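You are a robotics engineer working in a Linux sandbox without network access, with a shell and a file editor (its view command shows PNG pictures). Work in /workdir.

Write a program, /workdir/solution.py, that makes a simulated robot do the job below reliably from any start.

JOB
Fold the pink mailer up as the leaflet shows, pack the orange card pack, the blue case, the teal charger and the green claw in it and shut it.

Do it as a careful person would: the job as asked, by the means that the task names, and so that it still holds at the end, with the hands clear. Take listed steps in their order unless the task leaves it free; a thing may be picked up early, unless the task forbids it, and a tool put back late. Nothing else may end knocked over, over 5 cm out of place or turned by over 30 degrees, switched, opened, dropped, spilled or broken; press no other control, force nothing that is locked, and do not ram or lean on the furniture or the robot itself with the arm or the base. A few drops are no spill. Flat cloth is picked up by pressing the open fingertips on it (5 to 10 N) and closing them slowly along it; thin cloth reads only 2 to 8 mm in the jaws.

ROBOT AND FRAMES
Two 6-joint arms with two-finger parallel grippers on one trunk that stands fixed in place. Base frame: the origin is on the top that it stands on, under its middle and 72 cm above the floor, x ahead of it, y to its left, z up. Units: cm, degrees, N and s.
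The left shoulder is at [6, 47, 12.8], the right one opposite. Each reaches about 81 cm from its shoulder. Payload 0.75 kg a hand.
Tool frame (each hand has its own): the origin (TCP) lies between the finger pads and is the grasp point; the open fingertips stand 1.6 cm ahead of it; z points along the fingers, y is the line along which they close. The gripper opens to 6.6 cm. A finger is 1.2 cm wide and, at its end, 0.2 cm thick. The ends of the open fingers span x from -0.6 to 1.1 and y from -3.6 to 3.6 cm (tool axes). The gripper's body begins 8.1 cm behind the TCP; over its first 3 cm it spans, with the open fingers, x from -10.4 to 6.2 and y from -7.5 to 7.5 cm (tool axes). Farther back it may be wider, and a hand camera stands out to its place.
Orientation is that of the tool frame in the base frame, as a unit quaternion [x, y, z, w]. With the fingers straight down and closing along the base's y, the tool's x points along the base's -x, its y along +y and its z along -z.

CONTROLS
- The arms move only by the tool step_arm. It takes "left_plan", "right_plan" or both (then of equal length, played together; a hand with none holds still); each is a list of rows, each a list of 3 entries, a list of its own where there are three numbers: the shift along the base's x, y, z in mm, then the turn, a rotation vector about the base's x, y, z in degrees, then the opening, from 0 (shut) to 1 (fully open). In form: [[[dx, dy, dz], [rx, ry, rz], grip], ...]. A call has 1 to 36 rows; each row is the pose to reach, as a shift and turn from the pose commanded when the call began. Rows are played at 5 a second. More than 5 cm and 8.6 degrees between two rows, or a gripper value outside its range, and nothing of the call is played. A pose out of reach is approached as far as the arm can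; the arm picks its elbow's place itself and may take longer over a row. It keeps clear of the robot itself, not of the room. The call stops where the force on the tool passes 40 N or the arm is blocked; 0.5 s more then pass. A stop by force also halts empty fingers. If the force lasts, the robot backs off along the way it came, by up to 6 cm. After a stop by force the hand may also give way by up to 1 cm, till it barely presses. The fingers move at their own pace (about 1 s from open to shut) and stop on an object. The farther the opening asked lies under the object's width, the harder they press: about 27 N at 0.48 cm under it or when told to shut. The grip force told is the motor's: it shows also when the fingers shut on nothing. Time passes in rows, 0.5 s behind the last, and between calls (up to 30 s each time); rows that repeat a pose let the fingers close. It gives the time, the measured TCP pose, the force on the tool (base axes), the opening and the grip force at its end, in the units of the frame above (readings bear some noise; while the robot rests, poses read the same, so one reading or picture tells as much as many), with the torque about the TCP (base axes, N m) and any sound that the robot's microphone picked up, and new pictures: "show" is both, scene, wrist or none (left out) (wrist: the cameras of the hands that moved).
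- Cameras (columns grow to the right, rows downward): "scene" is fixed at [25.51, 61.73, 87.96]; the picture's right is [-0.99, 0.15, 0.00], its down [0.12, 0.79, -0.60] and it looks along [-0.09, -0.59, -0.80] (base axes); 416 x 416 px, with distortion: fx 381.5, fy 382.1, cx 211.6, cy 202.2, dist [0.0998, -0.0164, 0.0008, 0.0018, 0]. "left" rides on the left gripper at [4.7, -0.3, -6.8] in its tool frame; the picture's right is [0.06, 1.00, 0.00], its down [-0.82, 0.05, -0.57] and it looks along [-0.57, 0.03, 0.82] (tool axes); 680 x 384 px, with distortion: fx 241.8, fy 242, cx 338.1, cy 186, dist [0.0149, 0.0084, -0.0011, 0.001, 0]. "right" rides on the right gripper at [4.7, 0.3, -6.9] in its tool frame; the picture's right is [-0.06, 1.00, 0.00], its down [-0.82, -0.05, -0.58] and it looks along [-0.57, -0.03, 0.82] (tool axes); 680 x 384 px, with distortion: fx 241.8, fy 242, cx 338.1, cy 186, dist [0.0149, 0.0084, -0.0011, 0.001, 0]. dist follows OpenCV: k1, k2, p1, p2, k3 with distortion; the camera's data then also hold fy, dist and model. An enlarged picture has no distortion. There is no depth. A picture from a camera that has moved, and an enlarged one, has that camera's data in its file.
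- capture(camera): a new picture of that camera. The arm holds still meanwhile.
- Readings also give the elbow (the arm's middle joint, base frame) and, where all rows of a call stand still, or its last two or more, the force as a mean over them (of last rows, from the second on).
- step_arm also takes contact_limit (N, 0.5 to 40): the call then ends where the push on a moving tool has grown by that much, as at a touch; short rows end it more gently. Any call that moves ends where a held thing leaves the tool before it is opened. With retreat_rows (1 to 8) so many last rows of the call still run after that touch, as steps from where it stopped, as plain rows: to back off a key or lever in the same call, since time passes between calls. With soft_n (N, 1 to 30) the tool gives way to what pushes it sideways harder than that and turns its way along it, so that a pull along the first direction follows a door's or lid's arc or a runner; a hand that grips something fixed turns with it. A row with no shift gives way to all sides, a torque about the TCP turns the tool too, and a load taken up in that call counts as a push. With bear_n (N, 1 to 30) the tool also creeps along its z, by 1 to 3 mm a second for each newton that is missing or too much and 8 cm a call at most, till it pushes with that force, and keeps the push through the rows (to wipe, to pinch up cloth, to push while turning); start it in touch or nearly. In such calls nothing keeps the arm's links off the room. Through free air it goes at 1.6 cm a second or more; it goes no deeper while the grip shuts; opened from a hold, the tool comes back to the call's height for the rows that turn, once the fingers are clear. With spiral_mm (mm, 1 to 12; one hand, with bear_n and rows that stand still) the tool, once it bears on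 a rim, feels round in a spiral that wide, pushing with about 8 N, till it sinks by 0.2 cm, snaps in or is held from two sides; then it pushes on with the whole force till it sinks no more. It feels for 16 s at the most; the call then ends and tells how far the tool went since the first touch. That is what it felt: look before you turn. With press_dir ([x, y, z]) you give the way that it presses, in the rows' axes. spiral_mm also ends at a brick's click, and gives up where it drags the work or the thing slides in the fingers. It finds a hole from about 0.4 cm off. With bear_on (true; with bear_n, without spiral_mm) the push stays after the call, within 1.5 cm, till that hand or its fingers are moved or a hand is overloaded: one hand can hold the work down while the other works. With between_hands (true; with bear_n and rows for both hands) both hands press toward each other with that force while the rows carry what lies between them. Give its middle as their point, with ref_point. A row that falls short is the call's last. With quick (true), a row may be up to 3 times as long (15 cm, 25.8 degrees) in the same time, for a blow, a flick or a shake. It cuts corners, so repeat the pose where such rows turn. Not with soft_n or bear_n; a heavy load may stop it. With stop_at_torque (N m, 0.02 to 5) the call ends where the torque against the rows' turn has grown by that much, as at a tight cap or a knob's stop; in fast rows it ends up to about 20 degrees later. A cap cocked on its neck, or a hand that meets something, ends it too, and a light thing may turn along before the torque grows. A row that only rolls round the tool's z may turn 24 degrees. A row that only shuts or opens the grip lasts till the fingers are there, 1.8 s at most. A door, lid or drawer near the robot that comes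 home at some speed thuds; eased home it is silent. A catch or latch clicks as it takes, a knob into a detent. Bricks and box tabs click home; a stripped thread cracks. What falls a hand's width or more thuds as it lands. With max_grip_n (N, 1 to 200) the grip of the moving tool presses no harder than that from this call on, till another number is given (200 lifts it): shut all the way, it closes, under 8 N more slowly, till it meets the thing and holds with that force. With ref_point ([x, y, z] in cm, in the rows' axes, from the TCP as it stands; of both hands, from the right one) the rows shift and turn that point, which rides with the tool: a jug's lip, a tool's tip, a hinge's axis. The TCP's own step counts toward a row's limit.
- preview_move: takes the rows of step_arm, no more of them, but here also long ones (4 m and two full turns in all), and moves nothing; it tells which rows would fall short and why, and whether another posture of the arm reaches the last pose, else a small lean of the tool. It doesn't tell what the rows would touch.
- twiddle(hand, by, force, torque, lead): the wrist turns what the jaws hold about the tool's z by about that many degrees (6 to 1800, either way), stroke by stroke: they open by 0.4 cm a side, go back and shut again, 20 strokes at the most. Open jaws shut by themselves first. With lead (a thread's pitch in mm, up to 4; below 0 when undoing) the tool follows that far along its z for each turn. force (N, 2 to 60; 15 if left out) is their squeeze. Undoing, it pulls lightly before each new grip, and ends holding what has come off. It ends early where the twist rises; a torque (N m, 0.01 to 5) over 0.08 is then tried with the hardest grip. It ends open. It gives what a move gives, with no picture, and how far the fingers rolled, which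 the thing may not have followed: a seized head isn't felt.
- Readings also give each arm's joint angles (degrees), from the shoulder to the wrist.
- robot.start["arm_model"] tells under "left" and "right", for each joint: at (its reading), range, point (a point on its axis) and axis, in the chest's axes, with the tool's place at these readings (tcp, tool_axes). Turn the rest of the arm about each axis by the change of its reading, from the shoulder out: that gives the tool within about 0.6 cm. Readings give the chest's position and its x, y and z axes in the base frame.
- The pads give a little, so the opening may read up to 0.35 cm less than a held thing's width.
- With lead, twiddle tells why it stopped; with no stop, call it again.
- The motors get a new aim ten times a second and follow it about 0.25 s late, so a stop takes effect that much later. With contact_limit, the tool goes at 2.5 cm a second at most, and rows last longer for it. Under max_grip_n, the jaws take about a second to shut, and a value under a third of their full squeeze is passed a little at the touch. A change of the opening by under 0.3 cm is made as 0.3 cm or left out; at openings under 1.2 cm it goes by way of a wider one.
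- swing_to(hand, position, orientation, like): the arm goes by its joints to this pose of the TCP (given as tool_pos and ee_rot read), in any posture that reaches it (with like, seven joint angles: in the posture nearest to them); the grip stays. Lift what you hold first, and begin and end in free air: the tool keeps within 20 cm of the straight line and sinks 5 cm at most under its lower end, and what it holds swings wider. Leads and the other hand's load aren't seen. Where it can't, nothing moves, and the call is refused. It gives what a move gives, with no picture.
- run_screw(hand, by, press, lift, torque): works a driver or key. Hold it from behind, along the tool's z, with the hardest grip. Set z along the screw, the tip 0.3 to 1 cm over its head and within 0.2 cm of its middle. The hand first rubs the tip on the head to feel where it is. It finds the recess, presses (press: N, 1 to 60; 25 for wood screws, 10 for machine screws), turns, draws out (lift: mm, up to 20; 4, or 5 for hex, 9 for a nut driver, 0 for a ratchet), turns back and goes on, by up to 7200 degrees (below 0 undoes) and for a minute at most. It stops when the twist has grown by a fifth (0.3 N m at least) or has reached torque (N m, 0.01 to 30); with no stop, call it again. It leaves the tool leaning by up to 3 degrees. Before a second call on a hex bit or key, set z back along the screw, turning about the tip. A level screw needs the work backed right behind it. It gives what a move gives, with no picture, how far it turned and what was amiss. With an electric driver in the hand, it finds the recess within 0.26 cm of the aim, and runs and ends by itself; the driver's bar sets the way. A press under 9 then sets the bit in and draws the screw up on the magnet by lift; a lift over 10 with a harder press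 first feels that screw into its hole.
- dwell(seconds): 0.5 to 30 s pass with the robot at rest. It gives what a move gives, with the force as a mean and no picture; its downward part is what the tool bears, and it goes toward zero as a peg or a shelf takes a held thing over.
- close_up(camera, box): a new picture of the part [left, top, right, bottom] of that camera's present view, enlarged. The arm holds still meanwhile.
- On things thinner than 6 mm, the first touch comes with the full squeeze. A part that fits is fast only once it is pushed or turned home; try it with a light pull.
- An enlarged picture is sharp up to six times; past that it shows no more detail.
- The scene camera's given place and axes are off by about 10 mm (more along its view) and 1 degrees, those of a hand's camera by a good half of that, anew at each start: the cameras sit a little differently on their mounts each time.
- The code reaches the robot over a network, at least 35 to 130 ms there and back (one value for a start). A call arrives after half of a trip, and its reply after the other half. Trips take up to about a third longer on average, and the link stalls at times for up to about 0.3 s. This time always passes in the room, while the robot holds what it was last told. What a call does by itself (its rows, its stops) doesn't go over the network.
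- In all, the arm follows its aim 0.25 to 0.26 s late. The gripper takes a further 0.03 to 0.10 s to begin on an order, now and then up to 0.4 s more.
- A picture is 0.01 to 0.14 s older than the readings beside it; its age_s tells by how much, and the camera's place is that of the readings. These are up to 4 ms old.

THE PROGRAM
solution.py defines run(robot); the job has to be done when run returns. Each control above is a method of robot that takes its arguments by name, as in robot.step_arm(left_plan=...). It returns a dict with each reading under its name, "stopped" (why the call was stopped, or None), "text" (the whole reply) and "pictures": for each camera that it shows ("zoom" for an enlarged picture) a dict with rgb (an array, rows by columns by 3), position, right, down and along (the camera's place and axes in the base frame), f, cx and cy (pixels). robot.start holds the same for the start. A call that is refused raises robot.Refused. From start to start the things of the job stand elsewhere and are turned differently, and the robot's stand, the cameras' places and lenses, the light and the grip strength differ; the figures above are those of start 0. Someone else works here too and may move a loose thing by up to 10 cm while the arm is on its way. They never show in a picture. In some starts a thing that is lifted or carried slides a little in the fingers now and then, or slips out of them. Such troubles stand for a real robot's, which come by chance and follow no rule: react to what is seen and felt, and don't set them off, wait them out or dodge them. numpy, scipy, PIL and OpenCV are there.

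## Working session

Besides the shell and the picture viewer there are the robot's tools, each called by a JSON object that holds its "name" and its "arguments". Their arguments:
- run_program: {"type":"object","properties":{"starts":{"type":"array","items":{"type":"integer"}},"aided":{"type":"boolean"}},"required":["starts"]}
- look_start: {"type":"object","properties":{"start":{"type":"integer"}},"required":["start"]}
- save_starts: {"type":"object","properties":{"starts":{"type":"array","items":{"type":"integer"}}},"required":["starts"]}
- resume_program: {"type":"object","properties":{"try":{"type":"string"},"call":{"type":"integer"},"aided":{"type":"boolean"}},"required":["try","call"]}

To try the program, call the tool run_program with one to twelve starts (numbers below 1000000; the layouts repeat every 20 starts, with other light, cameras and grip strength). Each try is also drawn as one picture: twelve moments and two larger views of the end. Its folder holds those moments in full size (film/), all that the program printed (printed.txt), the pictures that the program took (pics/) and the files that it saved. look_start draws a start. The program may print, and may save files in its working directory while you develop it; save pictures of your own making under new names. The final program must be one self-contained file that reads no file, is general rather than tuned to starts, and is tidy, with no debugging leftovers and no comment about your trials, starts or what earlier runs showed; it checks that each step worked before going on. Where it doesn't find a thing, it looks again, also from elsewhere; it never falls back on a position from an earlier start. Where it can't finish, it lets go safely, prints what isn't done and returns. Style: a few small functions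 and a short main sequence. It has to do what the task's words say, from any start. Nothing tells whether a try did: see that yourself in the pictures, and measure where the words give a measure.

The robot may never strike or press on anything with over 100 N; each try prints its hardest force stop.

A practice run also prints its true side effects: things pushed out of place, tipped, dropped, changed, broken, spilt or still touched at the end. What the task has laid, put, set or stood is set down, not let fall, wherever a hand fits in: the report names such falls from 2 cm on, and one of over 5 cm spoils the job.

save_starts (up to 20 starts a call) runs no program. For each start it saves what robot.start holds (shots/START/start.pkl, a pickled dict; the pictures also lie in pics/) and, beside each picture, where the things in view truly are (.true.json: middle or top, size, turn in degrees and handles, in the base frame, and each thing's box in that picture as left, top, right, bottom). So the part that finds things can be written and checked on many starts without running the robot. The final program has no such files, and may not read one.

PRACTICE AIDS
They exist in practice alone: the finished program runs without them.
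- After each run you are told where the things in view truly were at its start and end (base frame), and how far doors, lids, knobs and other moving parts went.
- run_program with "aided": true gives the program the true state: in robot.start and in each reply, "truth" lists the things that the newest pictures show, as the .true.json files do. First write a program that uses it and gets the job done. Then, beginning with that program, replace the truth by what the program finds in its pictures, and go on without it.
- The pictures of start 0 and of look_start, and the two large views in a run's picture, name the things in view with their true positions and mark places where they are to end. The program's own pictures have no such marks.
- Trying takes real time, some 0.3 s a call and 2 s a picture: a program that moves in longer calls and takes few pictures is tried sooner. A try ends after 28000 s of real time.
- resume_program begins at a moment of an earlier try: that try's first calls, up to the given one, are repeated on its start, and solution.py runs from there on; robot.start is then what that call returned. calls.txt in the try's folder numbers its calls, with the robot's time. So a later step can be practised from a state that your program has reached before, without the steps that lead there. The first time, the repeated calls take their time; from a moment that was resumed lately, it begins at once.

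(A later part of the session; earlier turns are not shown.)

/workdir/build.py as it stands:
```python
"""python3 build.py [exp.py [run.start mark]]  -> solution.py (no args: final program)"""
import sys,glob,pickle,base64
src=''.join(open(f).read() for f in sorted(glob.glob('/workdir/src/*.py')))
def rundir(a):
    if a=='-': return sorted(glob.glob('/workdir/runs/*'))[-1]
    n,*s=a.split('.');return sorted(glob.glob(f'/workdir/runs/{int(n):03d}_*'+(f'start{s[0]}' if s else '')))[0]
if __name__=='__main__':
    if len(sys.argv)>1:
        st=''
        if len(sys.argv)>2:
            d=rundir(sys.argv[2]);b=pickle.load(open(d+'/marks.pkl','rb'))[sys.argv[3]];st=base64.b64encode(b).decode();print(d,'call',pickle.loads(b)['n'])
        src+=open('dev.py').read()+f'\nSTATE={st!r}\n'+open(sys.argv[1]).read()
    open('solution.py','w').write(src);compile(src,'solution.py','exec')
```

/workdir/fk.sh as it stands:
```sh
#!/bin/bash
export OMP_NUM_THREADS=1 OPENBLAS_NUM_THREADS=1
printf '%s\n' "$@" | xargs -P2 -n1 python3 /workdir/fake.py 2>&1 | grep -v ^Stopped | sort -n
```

```bash
cd /workdir; cat src/f_fold.py; cat t15.py; cat dev.py
```

```text
# ---------------------------------------------------------------- the folds

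END = {name: END_X if 'inner' in name else float((panel.outline @ panel.outward[:2]).max()) for name, panel in PANELS.items()}
SETTING_TIME = 9        # seconds for which a crease is held; it then springs back to about 0.6 of that angle
CREASE_TORQUE = .9      # N cm for each cm of crease
OVERFOLD = 150         # leaves a crease square
ROLLS = 0, -90, 90

# Flaps that have to be lifted off the table: the flap that they turn with, where along the crease they are lifted,
# how hard the finger butts them, spots in line with that push at which the blank is held, and more spots for the fold.
Flap = namedtuple('Flap', 'root offset push spots more_spots')
FLAPS = {'front': Flap('front', 2.5, 12, [(2.5, -1), (2.5, 2)], [(-3, 2), (7, 2)]),
         **{'back ear' + n: Flap('back ear' + n, 9.2, 10, [(2 * s, 9.2), (-3 * s, 9.2)], [(-5 * s, 1), (-5 * s, 17)]) for s, n in SIDE.items()},
         **{'inner' + n: Flap('outer' + n, 0, 11, [(0, 0), (-4 * s, 0)], []) for s, n in SIDE.items()}}


class Crease:
    """Polar coordinates round a panel's crease, at an offset along it. Angle 0 is the panel unfolded."""

    def __init__(self, shape, name, offset=0):
        panel = PANELS[name]
        R, shift = frame_of(shape, panel.parent)
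        axis = abs(np.cross(panel.outward, Z))
        self.out, self.up = R @ panel.outward, R @ Z
        self.point = R @ (panel.crease + offset * axis) + shift
        self.length = END[name] - panel.crease @ panel.outward
        self.torque = CREASE_TORQUE * np.ptp(panel.outline @ axis[:2])
        self.edge = self.at(self.length, shape[name])

    def way(self, angle):
        return cos(angle) * self.out + sin(angle) * self.up

    def at(self, radius, angle):
        """A point on the outside of the panel."""
        return self.point + radius * self.way(angle) + CARD / 2 * self.way(angle - 90)

    def polar(self, point):
        out, up = (point - self.point) @ self.out, (point - self.point) @ self.up
        return np.hypot(out, up), np.degrees(np.arctan2(up, out))

    def resistance(self, radius, angle):
        return self.torque / radius * self.way(angle + 90)

    def tool(self, angle, flip, swing=0):
        """Axes of a hand that comes from this angle; the finger `flip` is ahead of the other as the panel folds."""
        y, z = flip * self.way(angle + 90), -self.way(angle)
        return turn(swing * self.up) @ np.transpose([np.cross(y, z), y, z])


def side_of(name):
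    return 1 if name.endswith('+') else -1


def finger(which, point, R, gap=OPEN, **how):
    """The pose that puts the end of one finger (1 or -1 along the tool's y) at the point."""
    return Pose(point - which * R[:, 1] * gap / 2, R, gap, **how)


def arc(*corners):
    """Small steps from one (radius, angle) to the next."""
    return [point for a, b in zip(corners, corners[1:]) for point in np.linspace(a, b, 2 + int(abs(a[1] - b[1]) / 14))[1:]]


def lift_edge(flap, attempt):
    """The lower finger butts the flat flap and lifts it by friction. It stays ajar, so the second time the finger goes under."""
    root, offset, push, spots, _ = FLAPS[flap]
    flat, paths, push, ajar = flat_box(0, 0, 0), [], push + 1.5 * min(attempt, 3), 26 if flap == root else 30 + 3 * attempt
    near, far = Crease(flat, flap, offset), Crease(flat, root, offset)
    out, radius = near.out, far.polar(near.edge)[0]
    for flip, steep in product(FLIPS, (42, 49, 56)):
        R = near.tool(steep, flip)
        corner = .18 * cos(steep) * Z

        def butt(depth, force):
            return ([finger(-flip, near.edge + 1.6 * out + 3 * Z, R), finger(-flip, near.edge + .7 * out + .7 * Z, R)]
                    + [finger(-flip, near.edge + corner + ahead * out, R, force=-down * Z - inward * out, step=CREEP)
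                       for ahead, down, inward in ((.5, 4, 0), (-.15, 4, 4), (-depth, 4, force), (-depth, 1, force), (-depth, 1, force))])

        path = butt(.15, push)
        path += [finger(-flip, near.at(near.length - .15, a) + corner, R, step=.25,
                        force=near.resistance(6, a) * min(1, a / 14) - push * near.way(a)) for a in (4, 14, 28, ajar, ajar, ajar)]
        path += [finger(-flip, near.at(near.length + 1, ajar), R)] + butt(.8, 5)
        inside = .9 * radius - .6
        path += [finger(-flip, far.at(r, a) + corner, R, force=far.resistance(r, a))
                 for r, a in arc((radius - .8, 0), (inside, 100 / radius), (inside, 58))]
        paths.append(path + [finger(-flip, far.at(radius + 2.5, 58 - 150 / radius), R)])
    return Work(paths, presses(*spots, brace=3.5 * out), [{flap: 30}, {root: 30}, {root: 60}], {flap: 6, root: 23 if flap == root else 15},
                drawbacks=[0, .05, .5] * 2)        # a steep finger tends to slip off


def entry(crease, edge, overlap, R):
    """Poses that bring the shut fingers in behind a free edge, and the radius and angle at which they end."""
    radius, angle = crease.polar(edge)
    angle = max(angle - 200 / radius, 35 / radius)
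    return [Pose(crease.at(radius + beyond, angle), R, 0) for beyond in (4, -overlap)], (radius - overlap, angle)


def fold_flap(box, flap, attempt):
    """Push a lifted flap over from behind."""
    _, offset, _, spots, more_spots = FLAPS[flap]
    crease, paths, overfold = Crease(shaped(box), flap, offset), [], OVERFOLD + 2 * attempt
    for roll, swing in product(ROLLS, (0, -25, 25, -50, 50)):
        def tool(angle):
            return pointing(bearing_of(-crease.out) + swing, np.interp(angle, [100, 130], [38, 25]) + abs(swing) / 5, roll)

        path, start = entry(crease, crease.edge, crease.length - 5, tool(0))
        path += [Pose(crease.at(r, a), tool(a), 0, crease.resistance(r, a)) for r, a in arc(start, (5, 128))]
        path += [Pose(crease.at(5, overfold), tool(overfold), 0, 6 * crease.resistance(5, overfold), CREEP, SETTING_TIME)]
        paths.append(path + [Pose(crease.at(r, a), tool(a), 0) for r, a in ((5, 120), (5.5, 85), (9, 55))])
    splayed = {'front ear' + n: -18 for n in SIDE.values() if flap == 'front'}
    return Work(paths, presses(spots[1], *more_spots), [{flap: angle} for angle in (45, 90, 120, overfold)], {flap: 89} | splayed)


def pulling_up(box, side, leans, force):
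    """Paths on which a hand takes a back ear and stands the back wall up by it, bearing down with this force."""
    paths = []
    for lean, flip in product(leans, FLIPS):
        def grip(wall):
            shape = shaped(box, {'back': wall, 'back ear' + SIDE[side]: 90})
            return pinch(shape, 'back ear' + SIDE[side], (14 * side, 9.8), side * (90 - lean), flip)

        paths.append(grip(box['back']) + [grip(wall)[-1]._replace(force=-force * Z, step=SLOW) for wall in np.linspace(box['back'], 90, 6)])
    return paths


def raise_back(box, name, attempt):
    paths = []
    for path in pulling_up(box, 1, (25, 40, 55, 68), 5) + pulling_up(box, -1, (25, 40, 55, 68), 5):
        half = path[-4]._replace(force=0 * Z)
        paths.append(path + [path[-1]._replace(pause=SETTING_TIME), half, half._replace(gap=4), Pose(half.tip - 6 * half.R[:, 2], half.R, 4)])
    return Work(paths, presses((-6, -1), (6, -1)), [{name: angle} for angle in range(10, 91, 16)], {name: HALF_UP})


def bearing_down(path, force=HOLD_FORCE):
    return path + [path[-1]._replace(force=-force * Z)]


def holding_back(box, side):
    return pulling_up(box, side, (15, 28, 40), 10)


def sweeps(crease, start, overfold, tilts):
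    """Paths on which the shut fingers sweep a panel round its upright crease."""
    paths, radius = [], crease.length - 1.4
    for tilt, roll in product(tilts, ROLLS):
        def pose(r, angle, **how):
            R = pointing(bearing_of(-crease.way(np.clip(angle - 40, -25, 40))), tilt, roll)
            return Pose(crease.at(r, angle) + .3 * crease.way(angle - 90), R, 0, **how)

        path = [pose(radius + 4.5, start - 28), pose(radius, start - 28)]
        path += [pose(r, a, force=crease.resistance(r, a)) for r, a in arc((radius, start - 28), (radius, overfold - 12))]
        path += [pose(radius, overfold, force=6 * crease.way(overfold + 90), step=SLOW, pause=SETTING_TIME)]
        paths.append(path + [pose(radius, 115), pose(radius, 80), pose(radius + 3, 45)])
    return paths


def holding_front(box, offsets, angle):
    """Holds on the front wall that bring it to this angle."""
    return [pinch(shaped(box), 'front', (x, -10.3), slant, flip) + pinch(shaped(box, {'front': angle}), 'front', (x, -10.3), slant, flip)[-1:]
            for x, slant, flip in product(offsets, (0, -20, 20, -40, 40), FLIPS)]


def fold_front_ear(box, name, attempt):
    side, overfold = side_of(name), OVERFOLD - 3 + 3 * attempt
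    crease = Crease(shaped(box, {'front': 89}), name, -9.6)
    return Work(sweeps(crease, box[name], overfold, (25, 42)), [bearing_down(hold) for hold in holding_front(box, [-5.5 * side], 90)],
                [{name: angle} for angle in (45, 90, 120, overfold)], {name: 89})


def locking(side, R):
    """The poses in which a rolled side is squeezed, pressed from above and left."""
    foot, rim = (Pose(np.array([x * side, -1, z]), R, 0, step=SLOW) for x, z in ((EAR_X, 1.9), (10.25, 6.6)))
    return [foot, rim, Pose(rim.tip - 4 * R[:, 2], R, 0)]


def roll_and_lock(arms, hand, path):
    """After the roll, squeeze the side flat, bear down on it till its tabs click into their slots, and press them home."""
    def here(force=0, **how):
        return [foot._replace(tip=np.r_[foot.tip[:2], arms.pose(hand).tip[2]], force=force * Z, **how)] * 5

    (*roll, foot, rim, away), clicks = path, arms.clicks + 2
    arms.follow(hand, roll)
    for squeeze in 200, 200, 10, 200:
        arms.follow(hand, here(2, squeeze=squeeze))
        if arms.pose(hand).gap > 2.3:
            raise Failed('the inner wall has caught on something')
        push = 11
        for ease in squeeze, squeeze, squeeze, 8, 5:
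            if arms.clicks < clicks and arms.pose(hand).gap < 1.1 and arms.pose(hand).tip[2] > 1:
                arms.follow(hand, here(-push, squeeze=ease))
                push += min(5, 31 - np.linalg.norm(arms.reading[hand + '_wrist_force']))
        arms.follow(hand, here()[:1] + here(gap=2.4) + [foot._replace(gap=2.4)])
        if arms.clicks >= clicks:
            break
    arms.follow(hand, [Pose(rim.tip + Z, rim.R, gap) for gap in (2.4, 0)] + [rim._replace(force=-f * Z) for f in (0, 4, 8, *[12] * 5, 0)] + [away])


def roll_side(box, side):
    """The leading finger stands the side up and rolls its inner wall over the ears while the other comes to lie outside the outer wall.
    It begins close to the wall's top, so that the outer of the two creases there gives way first."""
    outer, top, inner = (name + SIDE[side] for name in ('outer', 'top', 'inner'))
    shape, paths, bend = shaped(box), [], box[top] + box[inner]
    foot, head = Crease(shape, outer, -1), Crease(shaped(box, {outer: 91}), top, -1)
    for flip, lean in product(FLIPS, (0, 12, 24)):
        def pose(angle):
            slant, radius = np.interp(angle, [90, 150, 165, 180], [-38, 6, 6, 0]), np.interp(angle, [100, 150, 180], [2.2, 4.8, 4.3])
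            point = head.at(radius, angle) + head.length * head.way(min(angle, 90))
            gap = ((point - head.point) @ head.up + np.interp(angle, [60, 120], [1.4, CARD])) / cos(slant)
            return finger(flip, point, turn(-side * lean * head.up) @ head.tool(slant, flip), min(gap, OPEN),
                          force=head.resistance(radius + 1, angle) * (angle < 150), step=SLOW)

        if bend < 50:
            path, start = entry(foot, Crease(shape, inner, -1).edge, 1.7, pose(0).R)
            path += [Pose(foot.at(r, a), pose(0).R, 0) for r, a in arc(start, foot.polar(head.at(3, bend)))]
        else:       # it has been rolled and has sprung open
            way = [(10, box[outer] - 6), *arc((8, box[outer] - 10), (5.5, box[outer] - 10), (5.5, 91))]
            path = [finger(-flip, foot.at(r, a), pose(0).R, 4.5) for r, a in way]
        path += [pose(angle) for angle in np.r_[np.arange(min(bend + 10, 90), 175, 10), 180]]
        paths.append(path + locking(side, path[-1].R))
    stages = [{outer: 60}, {outer: 90}, {outer: 90, top: 50}] + [{outer: 90, top: 90, inner: angle} for angle in (0, 45, 90)]
    if is_rolled(box, -side):
        return Work(paths, presses((-3 * side, 0), (-5.5 * side, 0)), stages, stages[-1], stroke=roll_and_lock)
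    return Work(paths, holding_back(box, -side), stages, stages[-1], {'back': 91}, stroke=roll_and_lock)


def is_rolled(box, side):
    return box['outer' + SIDE[side]] > 80 and box['top' + SIDE[side]] + box['inner' + SIDE[side]] > 140


def lock_again(side):
    """For a side that is rolled, but whose tabs are not home."""
    paths = [locking(side, pointing(90, tilt, roll)) for tilt, roll in product((12, 24, 36), (0, 180))]
    return Work([[Pose(path[0].tip - away * path[0].R[:, 2], path[0].R, 4) for away in (9, 0)] + path for path in paths],
                result={'outer' + SIDE[side]: 90}, stroke=roll_and_lock)


def fold_wing(box, name, attempt):
    side, overfold = side_of(name), OVERFOLD + 2 * attempt
    holds = [bearing_down(pinch(shaped(box), 'tuck', (x * side, 28), slant * side, flip), 4)
             for x, slant in [(7, 0), (7, 20), (7, 40)] + [(3, 0), (3, -25)] * (attempt > 0) for flip in FLIPS]
    return Work(sweeps(Crease(shaped(box), name, 21), box[name], overfold, (42, 58, 74)), holds,
                [{name: angle} for angle in (45, 90, 120, overfold)], {name: 90})


def backstops(box):
    """Holds with the open fingers behind the back wall."""
    spot = Crease(shaped(box), 'back').at(5, box['back'])
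    return [[Pose(spot + (away + .6 * cos(tilt)) * Y, pointing(-90, tilt, roll), OPEN, step=SLOW) for away in (3, 0)]
            for tilt, roll in product((35, 48, 60), (0, 180))]


def fold_tuck(box, name, attempt):
    """Take the tuck and turn it. It is left well short of square: its spring will keep the lid shut."""
    paths, overfold = [], 108
    for slant, flip in product((0, -20, 20), FLIPS):
        def grip(angle):
            return pinch(shaped(box, {'tuck': angle}), 'tuck', (0, 28.3), slant, flip)

        path = grip(box['tuck']) + [grip(angle)[-1] for angle in np.linspace(box['tuck'], overfold, 8)]
        path += [path[-1]._replace(pause=SETTING_TIME)] + [grip(share * overfold)[-1] for share in (.85, .7, .57)]
        paths.append(path + grip(.57 * overfold)[1::-1])
    return Work(paths, backstops(box), [{name: 50}, {name: overfold}], {name: 60})


def shut_lid(box, name, attempt):
    """One finger bends the tuck in and steers it behind the front wall; then the other presses the lid down."""
    def stage(rise, tuck):
        return {'lid': 180 - box['back'] - rise, 'tuck': tuck}

    def spots(rise, tuck):
        crease = Crease(shaped(box, stage(rise, tuck)), 'tuck')
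        return crease.at(3.7, tuck), crease.at(-3, 0)

    rise, paths = 180 - box['back'] - box['lid'], []
    corners = [(min(rise, r), tuck) for r, tuck in ((rise, box['tuck']), (61, 88), (44, 112), (30, 111), (19, 106))]
    way = [step for a, b in zip(corners, corners[1:]) for step in np.linspace(a, b, 4)[:-1]] + corners[-1:]
    for flip, lean in product(FLIPS, (0, -20, 20)):
        def steer(on_tuck, on_lid):
            _, ahead, up = on_lid - on_tuck
            R = pointing(90, max(0, np.degrees(np.arctan2(up, ahead))), 90 * flip) @ turn(lean * Y)
            return finger(-flip, on_tuck, R, np.hypot(ahead, up), force=3 * unit([0, WALL_Y, WALL_Y] - on_lid), step=SLOW)

        path = [steer(*spots(*step)) for step in way if rise > 20]
        R = pointing(90, 10, 90 * flip) @ turn(lean * Y)
        path += [finger(flip, spots(min(r, rise), 90)[1], R, force=-3 * Z, step=SLOW) for r in (18, 12, 6, 0)]
        path += [finger(flip, spots(-1.5, 90)[1], R, force=-9 * Z, pause=SETTING_TIME), finger(flip, spots(0, 90)[1] + 6 * Z, R, step=SLOW)]
        paths.append([Pose(path[0].tip + 3 * Z, *path[0][1:3]), path[0]._replace(force=0 * Z)] + path[1:])
    return Work(paths, backstops(box), [stage(*step) for step in way[::2]] + [stage(0, 85)], stage(0, 89))
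"""t15.py RUN.START/N...: redo the look that ended at call N (first attempt)"""
import sys;args=sys.argv[1:];sys.argv=sys.argv[:1];exec(open('t14.py').read().split("if __name__")[0])
def looks(r):
    L=loadlog(r);V=loadviews(r)
    for i,v in enumerate(V[:-2]):
        if [x.camera for x in V[i:i+3]]==['scene','left','right'] and V[i+2].e['n']==v.e['n']+2: yield V[i:i+3]
def redo(r,views,moved=None):
    n=views[-1].e['n'];cell=cell_at(r,n-1);b={'tipped':0,**views[0].e['box']};t=true_box(views[-1].truth,b)
    moved=[k for k in TRUE if abs(b[k]-cell.box[k])>.01 and not k.startswith(('top','inner'))] if moved is None else moved;t0=time.time()
    s=see_mailer(views,b,moved,[k for k in list(PANELS)[1:] if k not in cell.locked]);W=carried_by('floor');f=frames(s);N=sum(len(edges_in(v,f,v.place)[0]) for v in views)
    fresh={x['name'] for v in views for x in v.e.get('truth',[])}
    return s,t,'%s %d S%.0f/%d (%.0f)'%(r,n,support(views,s,W),N,support(views,refine(views,t,[],(.8,.5)),W))+' e%.1f,%.1f,%.0f '%tuple(place_of(s)-place_of(t))+' '.join(f"{short(k)}{s[k]:.0f}({t[k]:.0f})" for k in [*TRUE,'tipped'] if (abs(s[k]-t[k])>8 and 'pink mailer '+TRUE.get(k,'') in fresh) or abs(s[k]-b[k])>12)+' %.0fs'%(time.time()-t0)
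for a in args:
    r,n,*m=a.split('/')
    for views in looks(r):
        if n=='all' or int(n.split('-')[0])<=views[-1].e['n']<=int(n.split('-')[-1]): _print(redo(r,views,m or None)[2],flush=True)


# ======== development harness (not in the final program)
import pickle, base64, sys, time, traceback
np.set_printoptions(precision=2, suppress=True, linewidth=200)
class Spy:
    def __init__(s, robot, n=0):
        s.r=robot; s.start=robot.start; s.Refused=robot.Refused; s.log=[]; s.n=n; s.tag=''; s.cell=None; s.marks={}
        s.truth={t['name']:t for t in robot.start.get('truth',[])}
        s.log.append(s.strip('start',robot.start))
    def strip(s,name,r):
        e={k:v for k,v in r.items() if k!='pictures'}
        e.update(call=name,n=s.n,tag=s.tag,pictures={c:{k:v for k,v in p.items() if k!='rgb'} for c,p in (r.get('pictures') or {}).items()})
        if s.cell:
            e['aim']={h:tuple(s.cell.arms.aim[h]) for h in HANDS}; e['offset']=dict(s.cell.arms.offset); e['box']=dict(s.cell.box or {}); e['mounts']=dict(s.cell.mounts)
        return e
    def __getattr__(s,name):
        def call(**kw):
            r=getattr(s.r,name)(**kw); s.n+=1
            for t in r.get('truth',[]): s.truth[t['name']]=t
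            s.log.append(s.strip(name,r)); return r
        return call
TRUE={'front':'front wall','back':'back wall','lid':'lid','tuck':'tuck flap'}
for _n,_s in(('+','right'),('-','left')):
    TRUE.update({'outer'+_n:_s+' outer wall','top'+_n:_s+' wall top','inner'+_n:_s+' inner wall','front ear'+_n:_s+' front ear','back ear'+_n:_s+' back ear','wing'+_n:_s+' lid wing'})
def true_box(truth,box=None):
    m=truth['pink mailer']; b=dict(box or flat_box(0,0,0),x=m['centre'][0],y=m['centre'][1],yaw=m['yaw'])
    b['tipped']=m.get('tilt',0)*(m.get('tilt',0)>10)
    if box: b['yaw']+=180*round((box['yaw']-b['yaw'])/180)
    b.update({k:truth['pink mailer '+v]['now'] for k,v in TRUE.items() if 'pink mailer '+v in truth}); return b
def tag(cell,t): cell.robot.tag=t
def note(cell,*a): cell.robot.notes.append(' '.join(map(str,(cell.robot.n,*a))))
def mark(cell):
    a={k:v for k,v in vars(cell.arms).items() if k not in('robot','reading')}; a['aim']={h:tuple(v) for h,v in a['aim'].items()}
    a['reading']={k:v for k,v in cell.arms.reading.items() if k not in('pictures','truth','text')}
    c={k:v for k,v in vars(cell).items() if k not in('robot','arms','scene','furniture')}
    cell.robot.marks[str(cell.robot.n)]=pickle.dumps(dict(n=cell.robot.n,arms=a,cell=c,scene=cell.robot.scene_meta,truth=cell.robot.truth))
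_job,_init=run,Cell.__init__
def _resumed_init(cell,spy):
    st=spy.state
    if st:
        cell.arms=Arms.__new__(Arms); vars(cell.arms).update(clicks=0,last_moved=LEFT); vars(cell).update(unsure=[],locked=[],packed=[])
        cell.white=dict.fromkeys([*HANDS,'scene'],1); vars(cell).update(st['cell'],setbacks=[]); cell.box.setdefault('tipped',0); vars(cell.arms).update(st['arms'])
        cell.arms.aim={h:Posture(*v) for h,v in cell.arms.aim.items()}; cell.robot=cell.arms.robot=spy; spy.scene_meta=st['scene']
        cell.scene=View(dict(st['scene'],rgb=np.zeros((416,416,3))),'scene',cell.arms); spy.truth={**st['truth'],**spy.truth}
        cell.set_board(*(cell.board if hasattr(cell,'board') else true_board(spy.truth)))
    else:
        spy.scene_meta=spy.log[0]['pictures']['scene']; _init(cell,spy)
    spy.cell=cell
Cell.__init__=_resumed_init
def run(robot):
    st=pickle.loads(base64.b64decode(STATE)) if STATE else None
    spy=Spy(robot,st['n'] if st else 0);spy.state=st;spy.notes=[];spy.op='';globals()['SPY']=spy
    try: _job(spy)
    except Enough: pass
    except Exception as e:
        print(' < '.join(f'{f.name}:{f.lineno}' for f in traceback.extract_tb(e.__traceback__)[::-1][:5]),repr(e)[:300])
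    finally:
        pickle.dump(spy.log,open('log.pkl','wb')); pickle.dump(spy.marks,open('marks.pkl','wb')); open('notes.txt','w').write('\n'.join(spy.notes)+'\n')
class Enough(Exception): pass
_print=print
def print(*a,**k):
    if 'SPY' in globals() and not globals().get('LOUD'):
        SPY.notes.append(' '.join(map(str,(SPY.n,'!!',*a))))
        if not str(a[0]).startswith('Stopped') and ' < ' not in str(a[0]): return
    _print(*a,**k)
def true_board(truth):
    b=truth['small work board'];d=np.array(truth['teal charger']['centre'])-truth['orange card pack']['centre'];yaw=b['yaw']-90
    return b['centre'][0],b['centre'][1],yaw+(180 if d@turn(yaw*Z)[:,0]<0 else 0)
def short(n): return ''.join(w[0] for w in n.split())+(n[-1] if n[-1] in '+-' else n[1:2])
def items(cell):
    T=cell.robot.truth;b=true_box(T,cell.box);R=turn(b['yaw']*Z)
    return ' | '.join(n[0]+' %.1f %.1f %.1f %d t%d'%(*((np.array(T[n]['centre'])-[b['x'],b['y'],0])@R),(T[n]['yaw']-b['yaw'])%180,T[n]['tilt']) for n in THINGS if n in T)
def wrap(f):
    old=globals()[f.__name__]
    return lambda *a,**k:f(old,*a,**k)
def compare(cell,what):
    spy=cell.robot;b=cell.box;old=vars(spy).get('old',{});spy.old=dict(b)
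    if 'pink mailer' not in spy.truth: return note(cell,what,place_of(b).round(1),*[f'{short(k)}{b[k]:.0f}' for k in TRUE if abs(b[k]-old.get(k,0))>4])
    fresh={t['name'] for e in spy.log[-3:] for t in e.get('truth',[])};t=true_box(spy.truth,b)
    note(cell,what,'%.0f %.0f %.0f'%tuple(place_of(b)),'e %.1f %.1f %.0f'%tuple(place_of(b)-place_of(t)),
         *['ti%.0f(%.0f)'%(b['tipped'],t['tipped'])]*bool(b['tipped'] or t['tipped']),*[f'{short(k)}{b[k]:.0f}'+(f'({t[k]:.0f})' if 'pink mailer '+v in fresh else '(?)') for k,v in TRUE.items() if abs(b[k]-old.get(k,0))>4 or ('pink mailer '+v in fresh and abs(b[k]-t[k])>4)])
@wrap
def survey(old,cell):
    if cell.box: return
    old(cell);compare(cell,'survey');mark(cell)
    if 'small work board' in cell.robot.truth: note(cell,'board',cell.board,np.array(true_board(cell.robot.truth)))
@wrap
def look(old,cell):
    tag(cell,'')
    try: old(cell)
    finally: compare(cell,'  look')
    mark(cell)
@wrap
def glance(old,cell):
    b=cell.box
    try: old(cell)
    finally:
        if cell.box is not b: compare(cell,'  GLANCE')
@wrap
def see_to(old,cell,step,is_done,act,**k):
    if globals().get('UNTIL') and UNTIL in step: raise Enough
    if is_done(): return
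    note(cell,'==',step,'t%.0f'%cell.arms.reading['clock']);op=cell.robot.op;cell.robot.op=short(step.split(' the ')[-1])
    old(cell,step,is_done,act,**k);mark(cell);cell.robot.op=op
    if step.startswith(('pack','mak')) and 'pink mailer' in cell.robot.truth: note(cell,'  ',items(cell))
@wrap
def lock_side(old,cell,side):
    if 'outer'+SIDE[side] not in cell.locked: old(cell,side);mark(cell)
@wrap
def slide(old,cell,way):
    note(cell,'  slide','%.0f %.0f %.0f'%tuple(way[-1]));op=cell.robot.op;cell.robot.op='slide'
    try: old(cell,way)
    finally: cell.robot.op=op
@wrap
def arrange(old,cell,work):
    p=old(cell,work)
    note(cell,'  plan %.2f'%p.cost,p.worker[0],'p',[i for i,q in enumerate(work.paths) if q is p.path],'h',[i for i,q in enumerate(work.holds) if q is p.hold]);return p
@wrap
def best_drag(old,cell,goal):
    way,holds=old(cell,goal);note(cell,'  way',len(way),'%.1f'%clear_places(cell,way,[shaped(cell.box)])[1:].min(),*[h[0] for h in holds]);return way,holds
@wrap
def put_down(old,cell,hand,path):
    note(cell,'  put',hand[0],'%.0f %.0f tilt%.0f'%(*path[3].tip[:2],np.degrees(np.arccos(-path[3].R[2,2]))));old(cell,hand,path)
    if globals().get('FAKE'): FAKE(cell,path)
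_travel,_move=Cell.travel,Arms.move
def _tagged(cell,hand,*a,**k):
    tag(cell,'');_travel(cell,hand,*a,**k);tag(cell,cell.robot.op+' '+hand[0])
def _fine(arms,paths,**k):
    n=globals().get('EVERY',{}).get(arms.robot.tag[:-2],999) if len(paths)==1 else 999
    for i in range(0,len([*paths.values()][0]),n): _move(arms,{h:p[i:i+n] for h,p in paths.items()},**k)
Cell.travel,Arms.move=_tagged,_fine
```

```bash
cd /workdir; cat src/g_pack.py; cat t14.py; cat fake.py
```

```text
# ---------------------------------------------------------------- the things

# Size, how much its edges are rounded off, hue and its tolerance, how high above its foot the fingertips take it, and
# its x in the mailer. Fingers cannot go down close to a wall, so to make room for the next thing they go down
# between the things at one x and push them apart, ending at another x and this wide.
Thing = namedtuple('Thing', 'size chamfer hue tolerance grip x spread')
THINGS = {'orange card pack': Thing((8.5, 5.2, 2), 0, 25, 15, .45, -4.1, None),
          'blue case': Thing((10.5, 3.9, 2), .4, 222, 20, .45, 4.7, (.65, .65, OPEN)),
          'teal charger': Thing((4, 3.4, 2.2), .25, 176, 20, .55, -.4, (3, 2.35, 3.3)),
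          'green claw': Thing((8, 3.7, 3.5), .9, 125, 28, 2, 2.35, None)}
BOARD, PACKED_Y = .6, .3
PACKING_TOOLS = [pointing(bearing, tilt) for bearing in (-90, 90) for tilt in (0, 8, -8, 16, -16)]


def coloured(view, name):
    hue, saturation, value = view.hsv
    return (abs(hue - THINGS[name].hue) < THINGS[name].tolerance) & (saturation > .36) & (value > 24)


def spot_board(views):
    """The place of the dark board that the things lie on, or None."""
    def shape(points):
        beyond = np.maximum(abs(points[..., 0]) - 16, abs(points[..., 1]) - 8)
        return np.select([beyond < -2, beyond < 0, beyond < 1.5], [.3, 1, -1.3])

    grid, maps = table_grid((-15, -60), (70, 60), .5, BOARD), []
    for view in views:
        pixels, value = view.pixels(grid), view.hsv[2]
        white = np.percentile(sample(value, pixels)[view.shows(pixels)], 85) if view.shows(pixels).any() else 1
        thing = np.any([coloured(view, name) for name in THINGS], 0)
        score = np.select([thing, view.is_pink | (value > .62 * white), value > .22 * white], [2, -1, 1])
        maps.append(sample(score, pixels))
    place, worth = best_match(np.sum(maps, 0) / (np.count_nonzero(maps, 0) + .3), grid, shape, 20, range(0, 180, 2))
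    return place if worth > .5 else None


def spot_thing(cell, views, name):
    """The rough place of a thing on the table, or None."""
    grid = table_grid((-10, -60), (70, 60), .5, 2)
    votes = sum(cv2.blur(sample(coloured(view, name), view.pixels(grid)), (7, 7)) for view in views)
    votes = (votes - cv2.blur(votes, (31, 31))) * (cell.inland(grid) > 1)
    best = (votes / (1 + np.linalg.norm(grid - cell.board * [1, 1, 0], axis=-1) / 40)).argmax()
    return grid.reshape(-1, 3)[best] if votes.flat[best] > .4 else None


def fit_thing(view, name, near, placing, guesses):
    """The numbers x for which a block of the thing's size, with the axes and middle placing(x), fills the thing's outline; or None.
    Part of the thing may be hidden, so the block may reach beyond the outline in some directions."""
    def errors(x):
        R, middle = placing(x)
        beyond = ((view.pixels(corners @ R.T + middle) @ directions).max(0) - extent) / scale
        return np.where(beyond > 0, .3 * np.tanh(beyond / .3) * in_picture, beyond)

    size, chamfer = THINGS[name][:2]
    corners = np.array([corner * (size - chamfer * cut) for corner in product((-.5, .5), repeat=3) for cut in 2 - 2 * np.eye(3)])
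    directions = np.array([cos(np.arange(0, 360, 10)), sin(np.arange(0, 360, 10))])
    scale = view.scale(near)
    pixels = np.argwhere(cv2.morphologyEx(np.uint8(coloured(view, name)), cv2.MORPH_OPEN, np.ones((3, 3))))[:, ::-1]
    pixels = pixels[np.linalg.norm(pixels - view.pixels(near), axis=1) < (size[0] + 1) * scale]
    if len(pixels) < .3 * size[0] * size[1] * scale ** 2:
        return None
    chroma = (view.hsv[1] * view.hsv[2])[pixels[:, 1], pixels[:, 0]]
    pixels = pixels[chroma > .3 * np.percentile(chroma, 70)]        # without its glow on what is near
    extent = (pixels @ directions).max(0)
    in_picture = (pixels[~view.shows(pixels)] @ directions).max(0, initial=-np.inf) < extent - 3
    best = min((least_squares(errors, guess, loss='soft_l1', f_scale=.2, x_scale=[1, 1, 15]) for guess in guesses), key=lambda fit: fit.cost)
    return best.x if best.fun.min() > -1 and (in_picture & (abs(best.fun) < .22)).sum() > max(5, .4 * in_picture.sum()) else None


def ground(cell, place):
    """The height of what a thing at this place lies on."""
    def within(middle, half):
        return (abs(((place - middle) @ turn(middle[2] * Z))[:2]) < half).all()

    return BOARD if within(cell.board, (16, 8)) else CARD if within(place_of(cell.box), (OUTER_X, WALL_Y)) else 0


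def see_thing(cell, view, name):
    """The place (x, y, yaw) of a thing that lies in view, or None."""
    def placing(place):
        return turn(place[2] * Z), [*place[:2], ground(cell, near) + THINGS[name].size[2] / 2]

    near = spot_thing(cell, [view], name)
    return None if near is None else fit_thing(view, name, near, placing, [[*near[:2], yaw] for yaw in range(10, 180, 30)])


def lies_inside(cell, view, name):
    grid = table_grid((-9.5, -6), (9.6, 6.1), .25, 2) @ turn(cell.box['yaw'] * Z).T + place_of(cell.box) * [1, 1, 0]
    return sample(coloured(view, name), view.pixels(grid)).sum() * .25 ** 2 > 4


def find_thing(cell, name):
    """Look for a thing around the board and the mailer, from several sides. Gives its place (None in the mailer) and the view."""
    for attempt, share in product(range(3), (0, 1, .5)):
        target = (cell.board + share * (place_of(cell.box) - cell.board)) * [1, 1, 0]
        hand = min(HANDS, key=lambda hand: np.linalg.norm(target - SHOULDER[hand]))
        cell.park(OTHER[hand])
        watch(cell, hand, target, attempt=attempt + len(cell.setbacks))
        view = cell.picture(hand)
        if lies_inside(cell, view, name):
            return None, view
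        if (found := see_thing(cell, view, name)) is not None:
            return found, view
    raise Failed(f'the {name} is nowhere to be seen')


def setting_down(name, R, shift=0 * Z):
    """The poses over and at a thing's place in the mailer, if it hangs shifted from its proper place in the fingers."""
    thing = THINGS[name]
    return [Pose([thing.x, PACKED_Y, CARD + thing.grip + height] - shift, R, thing.size[1] - 1.5) for height in (10, 3, 0)]


def lower(arms, hand, pose):
    """Feel the way down to a pose. Gives the height above it at which something is in the way, or 0."""
    for height in 3.6, 2.7, 1.8, .9, 0:
        arms.follow(hand, [pose._replace(tip=pose.tip + height * Z, step=.7 if height > 3 else .3)])
        if (reached := arms.pose(hand).tip[2] - pose.tip[2]) > height + .55:
            return reached
    return 0


def making_room(start, end, width):
    def stroke(arms, hand, path):
        arms.follow(hand, [path[-1]._replace(gap=0)] if lower(arms, hand, path[0]) > 1 else path[1:])

    return Work([[Pose(np.array([x, PACKED_Y, z]), R, gap, step=.1 if z < 1 else STEADY)
                  for x, z, gap in [(start, 10, 0), (start, .9, 0), *[(end, .9, width)] * 4, (end, 1.9, width - 1.5), (end, 10, width - 1.5)]]
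                 for R in PACKING_TOOLS], stroke=stroke)


def shift_in_hand(cell, hand, name):
    """How far a thing that is held over the mailer has slid in the fingers, in the mailer's axes."""
    def placing(x):
        return R @ turn(x[2] * X) @ turn(90 * Z), middle + R @ [0, *x[:2]]

    R, middle = turn(cell.box['yaw'] * Z), cell.arms.pose(hand).tip + (THINGS[name].size[2] / 2 - THINGS[name].grip) * Z
    found = fit_thing(cell.picture(hand), name, middle, placing, [[.1, .1, tilt] for tilt in (-30, 5, 30)])
    return 0 * Z if found is None else np.array([0, np.clip(found[0], -2, 2), np.clip(found[1] + .3, -1.5, 0)])


def picking_up(cell, hand, name, place, R):
    """The easier of two paths that pick a thing up so that it can be set down with the tool axes R, and its strain."""
    (_, width, height), grip = THINGS[name].size, THINGS[name].grip + .6 * (1 + R[2, 2])
    tip, wide, held = (ground(cell, place) + grip) * Z, min(OPEN, width + 2.2), width - 1.5
    path = [Pose(tip - 9 * R[:, 2], R, OPEN), Pose(tip + (height + .7 - grip) * R[:, 2] / R[2, 2], R, wide), Pose(tip, R, wide, step=CREEP)]
    path += [Pose(tip, R, wide)] + [Pose(tip, R, held)] * 4
    places = place + [[0, 0, 90], [0, 0, -90]]
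    costs = strain(cell, hand, path, places)
    path = [at_place(places[costs.argmin()], pose) for pose in path]
    away = .9 * unit((path[-1].tip - SHOULDER[hand]) * [1, 1, 0]) * (distance(swept(path), BASES[hand]).min() < 9)
    return path + [Pose(path[-1].tip + away + up * Z, path[-1].R, held, step=step) for up, step in ((.6, .3), (3, SLOW), (7, STEADY))], costs.min()


def pick_up(cell, hand, name, place, R):
    """Come down on the thing in two stages, with a look at each in case it has been moved; then take it."""
    cell.park(OTHER[hand])
    stage = 0
    for _ in range(9):
        path, cost = picking_up(cell, hand, name, place, R)
        if cost == np.inf:
            break
        if stage == 2:
            cell.arms.follow(hand, path[1:])
            if is_loaded(cell, hand):
                return path
            break
        cell.travel(hand, path[0])
        cell.arms.follow(hand, path[1:1 + stage])
        if (seen := see_thing(cell, cell.picture(hand), name)) is None:
            break
        seen[2] -= 180 * np.round((seen[2] - place[2]) / 180)
        if (abs((seen - place) @ turn(place[2] * Z)) > [(2, 2, 17), (1.5, .8, 17)][stage]).any():
            cell.arms.follow(hand, path[:1])
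            place, stage = seen, 0
        else:
            place, stage = (seen, place)[stage], stage + 1
    raise Failed(f'the {name} could not be picked up')


def is_loaded(cell, hand):
    return cell.arms.pose(hand).gap > 1.5 and cell.arms.reading[hand + '_grasp_force'] > 3


def put_down(cell, hand, path):
    """Set down what the hand holds by going backward along a path that would pick it up."""
    now = cell.arms.aimed(hand)
    cell.arms.follow(hand, [Pose(now.tip + max(0, 10 - now.tip[2]) * Z, now.R, now.gap, step=SLOW)])
    cell.travel(hand, path[-1], load=True)
    cell.arms.follow(hand, [pose._replace(step=.3) for pose in path[:2:-1]] + path[3:4] * 3 + path[1::-1])


def low_parts(hand, paths):
    """Balls for those parts of an arm that cannot pass over the open lid as it picks a thing up on these paths."""
    balls = np.vstack([arm_balls(hand, joints_for(hand, *path[2][:2]), OPEN) for path in paths])
    return balls[balls[:, 2] - balls[:, 3] < END['tuck'] - WALL_Y + 1]


def bring_nearer(cell, name, place, view):
    """With a leaning hand, take a thing that an upright one cannot reach to a free part of the board."""
    def cost(hand, tilt, where):
        path, effort = picking_up(cell, hand, name, where, pointing(90, tilt))
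        return effort + abs(tilt) / 100 + 3 * (distance(swept(path), card).min() < 1)

    card = box_balls(cell.box)
    others = [spot for other in THINGS if other != name and (spot := spot_thing(cell, [view], other)) is not None]
    goals = [cell.board + turn(cell.board[2] * Z) @ [x, 0, yaw] for x in range(-12, 13, 3) for yaw in (60, 90, 120)]
    options = [(cost(hand, tilt, place) + cost(hand, tilt, goal) + min(cost(next_hand, 0, goal) for next_hand in HANDS), hand, tilt, goal)
               for goal in goals if all(np.linalg.norm((goal - spot)[:2]) > 8 for spot in others)
               for hand, tilt in product(HANDS, range(-40, 57, 8)) if cost(hand, tilt, place) < np.inf]
    total, hand, tilt, goal = min(options, key=lambda option: option[0], default=[np.inf] * 4)
    if total == np.inf:
        raise Failed(f'the {name} is out of reach')
    paths = [picking_up(cell, hand, name, where, pointing(90, tilt))[0] for where in (place, goal)]
    work = packing_work(cell, name, goal) or Work([setting_down(name, R) for R in PACKING_TOOLS])
    arrange(cell, work._replace(spared=low_parts(hand, paths)))
    pick_up(cell, hand, name, place, pointing(90, tilt))
    put_down(cell, hand, paths[1])


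def packing_work(cell, name, place):
    """The work of setting the thing down for the hand that has it easier, or None if it is hard for both."""
    best = 1.7 + len(cell.setbacks), None
    for hand in HANDS:
        picks = [(*picking_up(cell, hand, name, place, R), R) for R in PACKING_TOOLS]
        costs = [effort + 3 * (1 + R[2, 2]) for _, effort, R in picks]
        if min(costs) < best[0]:
            picks = [pick for pick, cost in zip(picks, costs) if cost < min(costs) + .4]
            work = Work([setting_down(name, R) for *_, R in picks], hands=[hand], spared=low_parts(hand, [path for path, *_ in picks]))
            best = min(best, (min(costs) + difficulty(cell, work) / 3, work), key=lambda option: option[0])
    return best[1]


def carry(cell, name, place, work):
    """Take a thing to its place in the mailer. It may come to lie on another, as long as the lid will still shut."""
    plan, (_, width, height) = arrange(cell, work), THINGS[name].size
    hand, R = plan.worker, plan.path[0].R
    picked = pick_up(cell, hand, name, place, R)
    try:
        cell.travel(hand, on_box(cell, plan.path)[0], load=True)
        glance(cell)
        shift = shift_in_hand(cell, hand, name)
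        for x in THINGS[name].x, 0, 4, -4:
            over, _, down = on_box(cell, setting_down(name, R, shift + (THINGS[name].x - x) * X))
            cell.arms.follow(hand, [over])
            if (above := lower(cell.arms, hand, down)) + height < 5.9:
                break
            cell.arms.follow(hand, [over])
        else:
            raise Failed(f'the {name} does not go down in the mailer')
    except Failed:
        if is_loaded(cell, hand):
            put_down(cell, hand, picked)
        raise
    cell.arms.follow(hand, [Pose(down.tip + (above + up) * Z, down.R, gap, step=SLOW)
                            for up, gap in [(0, down.gap), *[(0, width + .8)] * 4, (height + .8, width + .8)]] + [over._replace(gap=width + .8)])
    return hand


def pack(cell, name):
    place, view = find_thing(cell, name)
    if place is not None and packing_work(cell, name, place) is None:
        bring_nearer(cell, name, place, view)
        place, view = find_thing(cell, name)
    if place is not None and (work := packing_work(cell, name, place)):
        view = cell.picture(carry(cell, name, place, work))
    if lies_inside(cell, view, name):
        cell.packed.append(name)
    look(cell)
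"""t14.py RUN.START name from to: see_thing in hand pictures"""
exec(open('lib.py').read())
def cell_at(r,n):
    marks=pickle.load(open(rundir(r)+'/marks.pkl','rb'));s=pickle.loads(marks[str(max(int(k) for k in marks if int(k)<=n))])
    cell=Cell.__new__(Cell);vars(cell).update(s['cell']);cell.set_board(*cell.board);return cell
if __name__=='__main__':
  ims=[]
  for k in range(1,len(sys.argv),4):
    r,name,lo,hi=sys.argv[k:k+4];name=[n for n in THINGS if n.startswith(name)][0];cell=cell_at(r,int(lo))
    for v in loadviews(r,range(int(lo),int(hi)+1)):
        if v.camera=='scene': continue
        s=see_thing(cell,v,name);t=v.truth[name];A=Arms.__new__(Arms);A.reading=v.reading;A.offset=v.e['offset'];p=A.pose(v.camera)
        _print(r,v.e['n'],v.camera[0],p.tip.round(1),'q6 %.0f'%np.degrees(A.read(v.camera)[5]),None if s is None else ((s-[*t['centre'][:2],t['yaw']+90*(name[0]=='t')]+[0,0,90])%[1e9,1e9,180]*[0,0,1]-[0,0,90]+(s-t['centre'])*[1,1,0]).round(1),t['centre'][:2])
        if s is None or len(ims)<3: ims.append(overlay(v,None,.5,1.3))
  tile(ims[:9],3)
"""python3 fake.py starts: the whole program on a robot that just goes where it is told"""
exec(open('/workdir/lib.py').read());exec(open('/workdir/blind.py').read())
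import os
SIM=False;STATE=''
def FAKE(cell,path):
    n=[n for n in THINGS if n not in cell.packed][0];cell.robot.truth[n].update(centre=list(path[3].tip),yaw=bearing_of(path[3].R[:,1])+90*(n[0]!='t'))
class Fake:
    class Refused(Exception): pass
    def __init__(s,start):
        s.start=pickle.load(open(f'/workdir/shots/{start%20}/start.pkl','rb'))
        s.start['truth']=[t for c in('scene','left','right') for t in json.load(open(f'/workdir/shots/{start%20}/pics/000_{c}.true.json'))['things']]
        s.cmd={h:(np.array(s.start[h+'_tool_pos']),Rotation.from_quat(s.start[h+'_ee_rot']).as_matrix()) for h in HANDS};s.grip={h:1 for h in HANDS};s.t=0
    def reply(s,heard=None):
        r=dict(stopped=None,clock=s.t,text='',heard=heard)
        for h in HANDS: r.update({h+'_tool_pos':s.cmd[h][0],h+'_ee_rot':Rotation.from_matrix(s.cmd[h][1]).as_quat(),h+'_finger_gap':max(.3,s.grip[h]*OPEN),h+'_grasp_force':20*(s.grip[h]<.7),h+'_joint angles':[0]*7,h+'_wrist_force':[0,0,0]})
        return r
    def step_arm(s,**kw):
        for h in HANDS:
            if h+'_plan' in kw: p,r,s.grip[h]=kw[h+'_plan'][-1];s.cmd[h]=s.cmd[h][0]+np.array(p)/10,turn(r)@s.cmd[h][1];n=len(kw[h+'_plan'])
        s.t+=.6+.2*n;return s.reply('click, click' if kw.get('max_grip_n')==8 else None)
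    def swing_to(s,hand,position,orientation,like): s.cmd[hand]=np.array(position),Rotation.from_quat(orientation).as_matrix();return s.reply()
if __name__=='__main__':
  for st in sys.argv[1:]:
    os.makedirs(f'/workdir/sim/f{st}',exist_ok=True);os.chdir(f'/workdir/sim/f{st}');t=time.time();r=Fake(int(st));run(r);o=''
    for l in SPY.notes:
        w=l.split()[1:]
        if w[0]=='==': o+=' '+short(' '.join(w[1:-1]).split(' the ')[-1])+':'
        if w[0]=='slide': o+='[%s]'%' '.join(w[1:])
        if w[0]=='way' and float(w[2])<.5: o+='~'+w[2]
        if w[0]=='put': o+='{%s}'%' '.join(w[1:])
        if w[0]=='plan': o+=w[2]+w[1][:3]
        if w[0]=='!!': o+='<'+' '.join(w[1:]).split(': ')[-1][:22]+'>'
        if w[0]=='survey': o+='(%s)'%' '.join(w[1:4])
    _print(st,o,'| %d calls %.0f s, cpu %.0f'%(SPY.n,r.t,time.time()-t),flush=True)
```

```bash
cd /workdir; cat blind.py; cat lib.py; (./fk.sh 0 1 4 6 16 19 > /tmp/fk1.txt 2>&1; cat /tmp/fk1.txt)
```

```text
# replaces the seeing by the truth of my own simulators
def _survey(cell):
    cell.box=true_box(cell.robot.truth);cell.set_board(*true_board(cell.robot.truth));cell.park(RIGHT,LEFT);compare(cell,'survey')
    if globals().get('BOX'):
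        cell.locked=[n+SIDE[s] for s in SIDE if is_rolled(cell.box,s) and not BOX.get('unlocked') for n in('outer','top','inner','front ear','back ear')];cell.packed=list(THINGS)*bool(BOX.get('packed'))
survey=_survey
Cell.picture=Cell.close_up=lambda s,c:None
def see_mailer(views,box,*a): return true_box(SPY.truth,box) if SIM else box
def support(*a): return 500
def see_thing(cell,view,name): t=cell.robot.truth[name];return np.array([*t['centre'][:2],t['yaw']+90*(name[0]=='t')])
def lies_inside(cell,view,name): return not SIM or ground(cell,see_thing(cell,view,name))==CARD
def shift_in_hand(*a): return 0*Z
def spot_thing(cell,views,name): return None if name in cell.packed else np.array(cell.robot.truth[name]['centre'])
"""offline access to the program's functions and to runs"""
import build,glob,json
_src=build.src+open('/workdir/dev.py').read();open('/tmp/_lib_src.py','w').write(_src)
exec(compile(_src,'/tmp/_lib_src.py','exec'))
from build import rundir
def loadlog(a): return pickle.load(open(rundir(a)+'/log.pkl','rb'))
def loadviews(a,only=None):
    d=rundir(a);arms=Arms.__new__(Arms);out=[]
    L=loadlog(a);files=sorted((f for f in glob.glob(d+'/pics/*.png') if '/000_' not in f),key=lambda f:int(f.split('/')[-1].split('_')[0]));k=len(files)-sum(len(e['pictures']) for e in L[1:]);truth={}
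    for e in L:
        if 'left_tool_pos' in e: arms.reading=e
        for t in e.get('truth',[]): truth[t['name']]=t
        if e['call']=='start': continue
        for c,p in e['pictures'].items():
            f=files[k];k+=1;assert f.endswith(c+'.png'),(f,c)
            if only is not None and e['n'] not in only: continue
            v=View(dict(p,rgb=cv2.imread(f)[...,::-1]),'scene' if c=='zoom' else c,arms);v.e=e;v.file=f;v.truth=dict(truth);v.reading=arms.reading
            v.place=v.true_place(e['mounts'][v.camera],e['offset'].get(v.camera));out.append(v)
    return out
def overlay(v,box,scale=1,gain=1):
    im=np.clip(v.rgb[...,::-1]*gain,0,255).astype('u1');im=cv2.resize(im,None,fx=scale,fy=scale,interpolation=cv2.INTER_AREA if scale<1 else cv2.INTER_CUBIC)
    if box:
        for p in edges_in(v,frames(box),v.place)[2]: im[int((p[1]+.5)*scale),int((p[0]+.5)*scale)]=(0,255,0)
    return im
def tile(ims,cols,out='/workdir/v/a.png'):
    h=max(i.shape[0] for i in ims);rows=[np.hstack([np.pad(i,((0,h-i.shape[0]),(0,2),(0,0))) for i in ims[k:k+cols]]) for k in range(0,len(ims),cols)]
    w=max(r.shape[1] for r in rows);cv2.imwrite(out,np.vstack([np.pad(r,((0,2),(0,w-r.shape[1]),(0,0))) for r in rows]))
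0 (19 -2 53) fr:[25 -6 53]~-0.7r0.1 fr:r0.2 be+:l0.1 be+:[25 -10 33]l0.0 be-:[23 -12 33]r0.1 be-:<no place on the table >[25 -12 -47]l0.0 ba:l0.5 fe+:[27 -2 -47]r0.0 fe-:[25 -6 -127]l0.0 laso: i-:[21 -6 -127]l0.0l0.1l0.4[21 -18 -127]l0.0 laso: i+:[27 -8 -77]r0.0[13 -10 63]l0.2 ocpr: bcl: mra:r0.0 tce: mra:r0.0 gcr: w+:[19 -12 63]l0.4 w-:[27 8 113]r1.1 tu:[28 2 124]l0.2 li:l0.0 | 475 calls 1393 s, cpu 70
1 (22 -15 46) fr:r0.2 fr:r0.3 be+:l0.2 be+:[22 -21 66]l0.0 be-:[22 -21 16]r0.1 be-:r0.0 ba:[16 -13 -114]r0.2 fe-:l0.5 fe+:[28 -15 -244]l0.0 laso: i-:[16 -21 -124]l0.0[28 -9 -244]r0.2 laso: i+:[20 -17 -284]l0.0[14 -9 -284]l0.3 ocpr: bcl: mra:r0.0 tce: mra:r0.0 gcr: w+:[26 -9 -294]l0.3 w-:[20 7 -234]r0.3 tu:[32 -13 -314]r0.2 li:r0.0 | 385 calls 1163 s, cpu 55
4 (17 -26 48) fr:[17 -22 78]r0.2 fr:r0.6 be+:[17 -22 68]l0.0 be+:l0.0 be-:[23 -8 128]r0.1 be-:r0.0 ba:r1.8 fe-:[23 -12 128]r0.0 fe+:[27 -14 128]l0.0 laso: i+:[19 -26 68]l0.1[23 -14 108]l1.2 laso: i-:[21 -6 118]r0.0r0.2 ocpr: bcl: mra:l0.4 tce: mra:l0.0 gcr: w+:[19 -10 58]l0.3 w-:[17 4 128]r0.9 tu:[31 -18 48]r0.2 li:r0.0 | 386 calls 1152 s, cpu 55
6 (20 -19 7) fr:[20 -17 37]r0.1 fr:r0.2 be+:[20 -19 47]l0.0 be+:[22 -23 47]l0.0 be-:[22 -21 17]r0.1 be-:r0.0 ba:[16 -13 -113]r0.2 fe-:l0.5 fe+:[28 -15 -243]l0.0 laso: i-:[16 -21 -123]l0.0[28 -7 -243]r0.2 laso: i+:[20 -17 -283]l0.0[14 -9 -283]l0.4 ocpr: bcl: mra:r0.0 tce: mra:r0.0 gcr: w+:[26 -9 -293]l0.3 w-:[18 7 -233]r0.4 tu:[30 -11 -313]r0.2 li:r0.0 | 403 calls 1207 s, cpu 60
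16 (15 -21 37) fr:[17 -21 77]r0.2 fr:r0.6 be+:[17 -23 67]l0.1 be+:l0.0 be-:[25 -11 127]r0.1 be-:r0.0 ba:[11 -15 237][11 -15 237]r1.3 fe-:l0.1 fe+:[25 -15 477][24 -15 477]l0.0 laso: i-:[16 -9 497]r0.1[26 -11 477]r0.9 laso: i+:[16 -21 437]l0.0[10 -11 427]l0.3 ocpr: bcl: mra:r0.0 tce: mra:r0.0 gcr: w+:[18 -9 417]l0.4 w-:[16 5 487]r0.9 tu:[24 -13 397]r0.3 li:r0.1 | 407 calls 1256 s, cpu 58
19 (13 -28 59) fr:[15 -18 129]r0.6 fr:[11 -18 105]l0.9 be+:[21 -25 50]l0.0 be+:[17 -11 150]r0.2 be-:r0.2 be-:[23 -13 150]r0.0 ba:<no place on the table ><no place on the table ><no place on the table >[39 -3 230]r0.9 fe+:r0.3 fe-:[17 -11 130]r0.0 laso: i-:[11 -25 260]l0.5[25 -17 220]l0.4 laso: i+:[13 -11 190]r0.4[43 1 230][23 -9 327]r1.7r0.6[23 -17 357]r0.2r0.6[19 -15 477]l0.5 ocpr: bcl: mra:r0.0 tce: mra:r0.0 gcr: w+:[11 -17 417]l1.0 w-:<no place on the table >[19 -21 267]l0.5 tu:[31 -15 407]r0.2 li:r0.0 | 590 calls 1780 s, cpu 79
```

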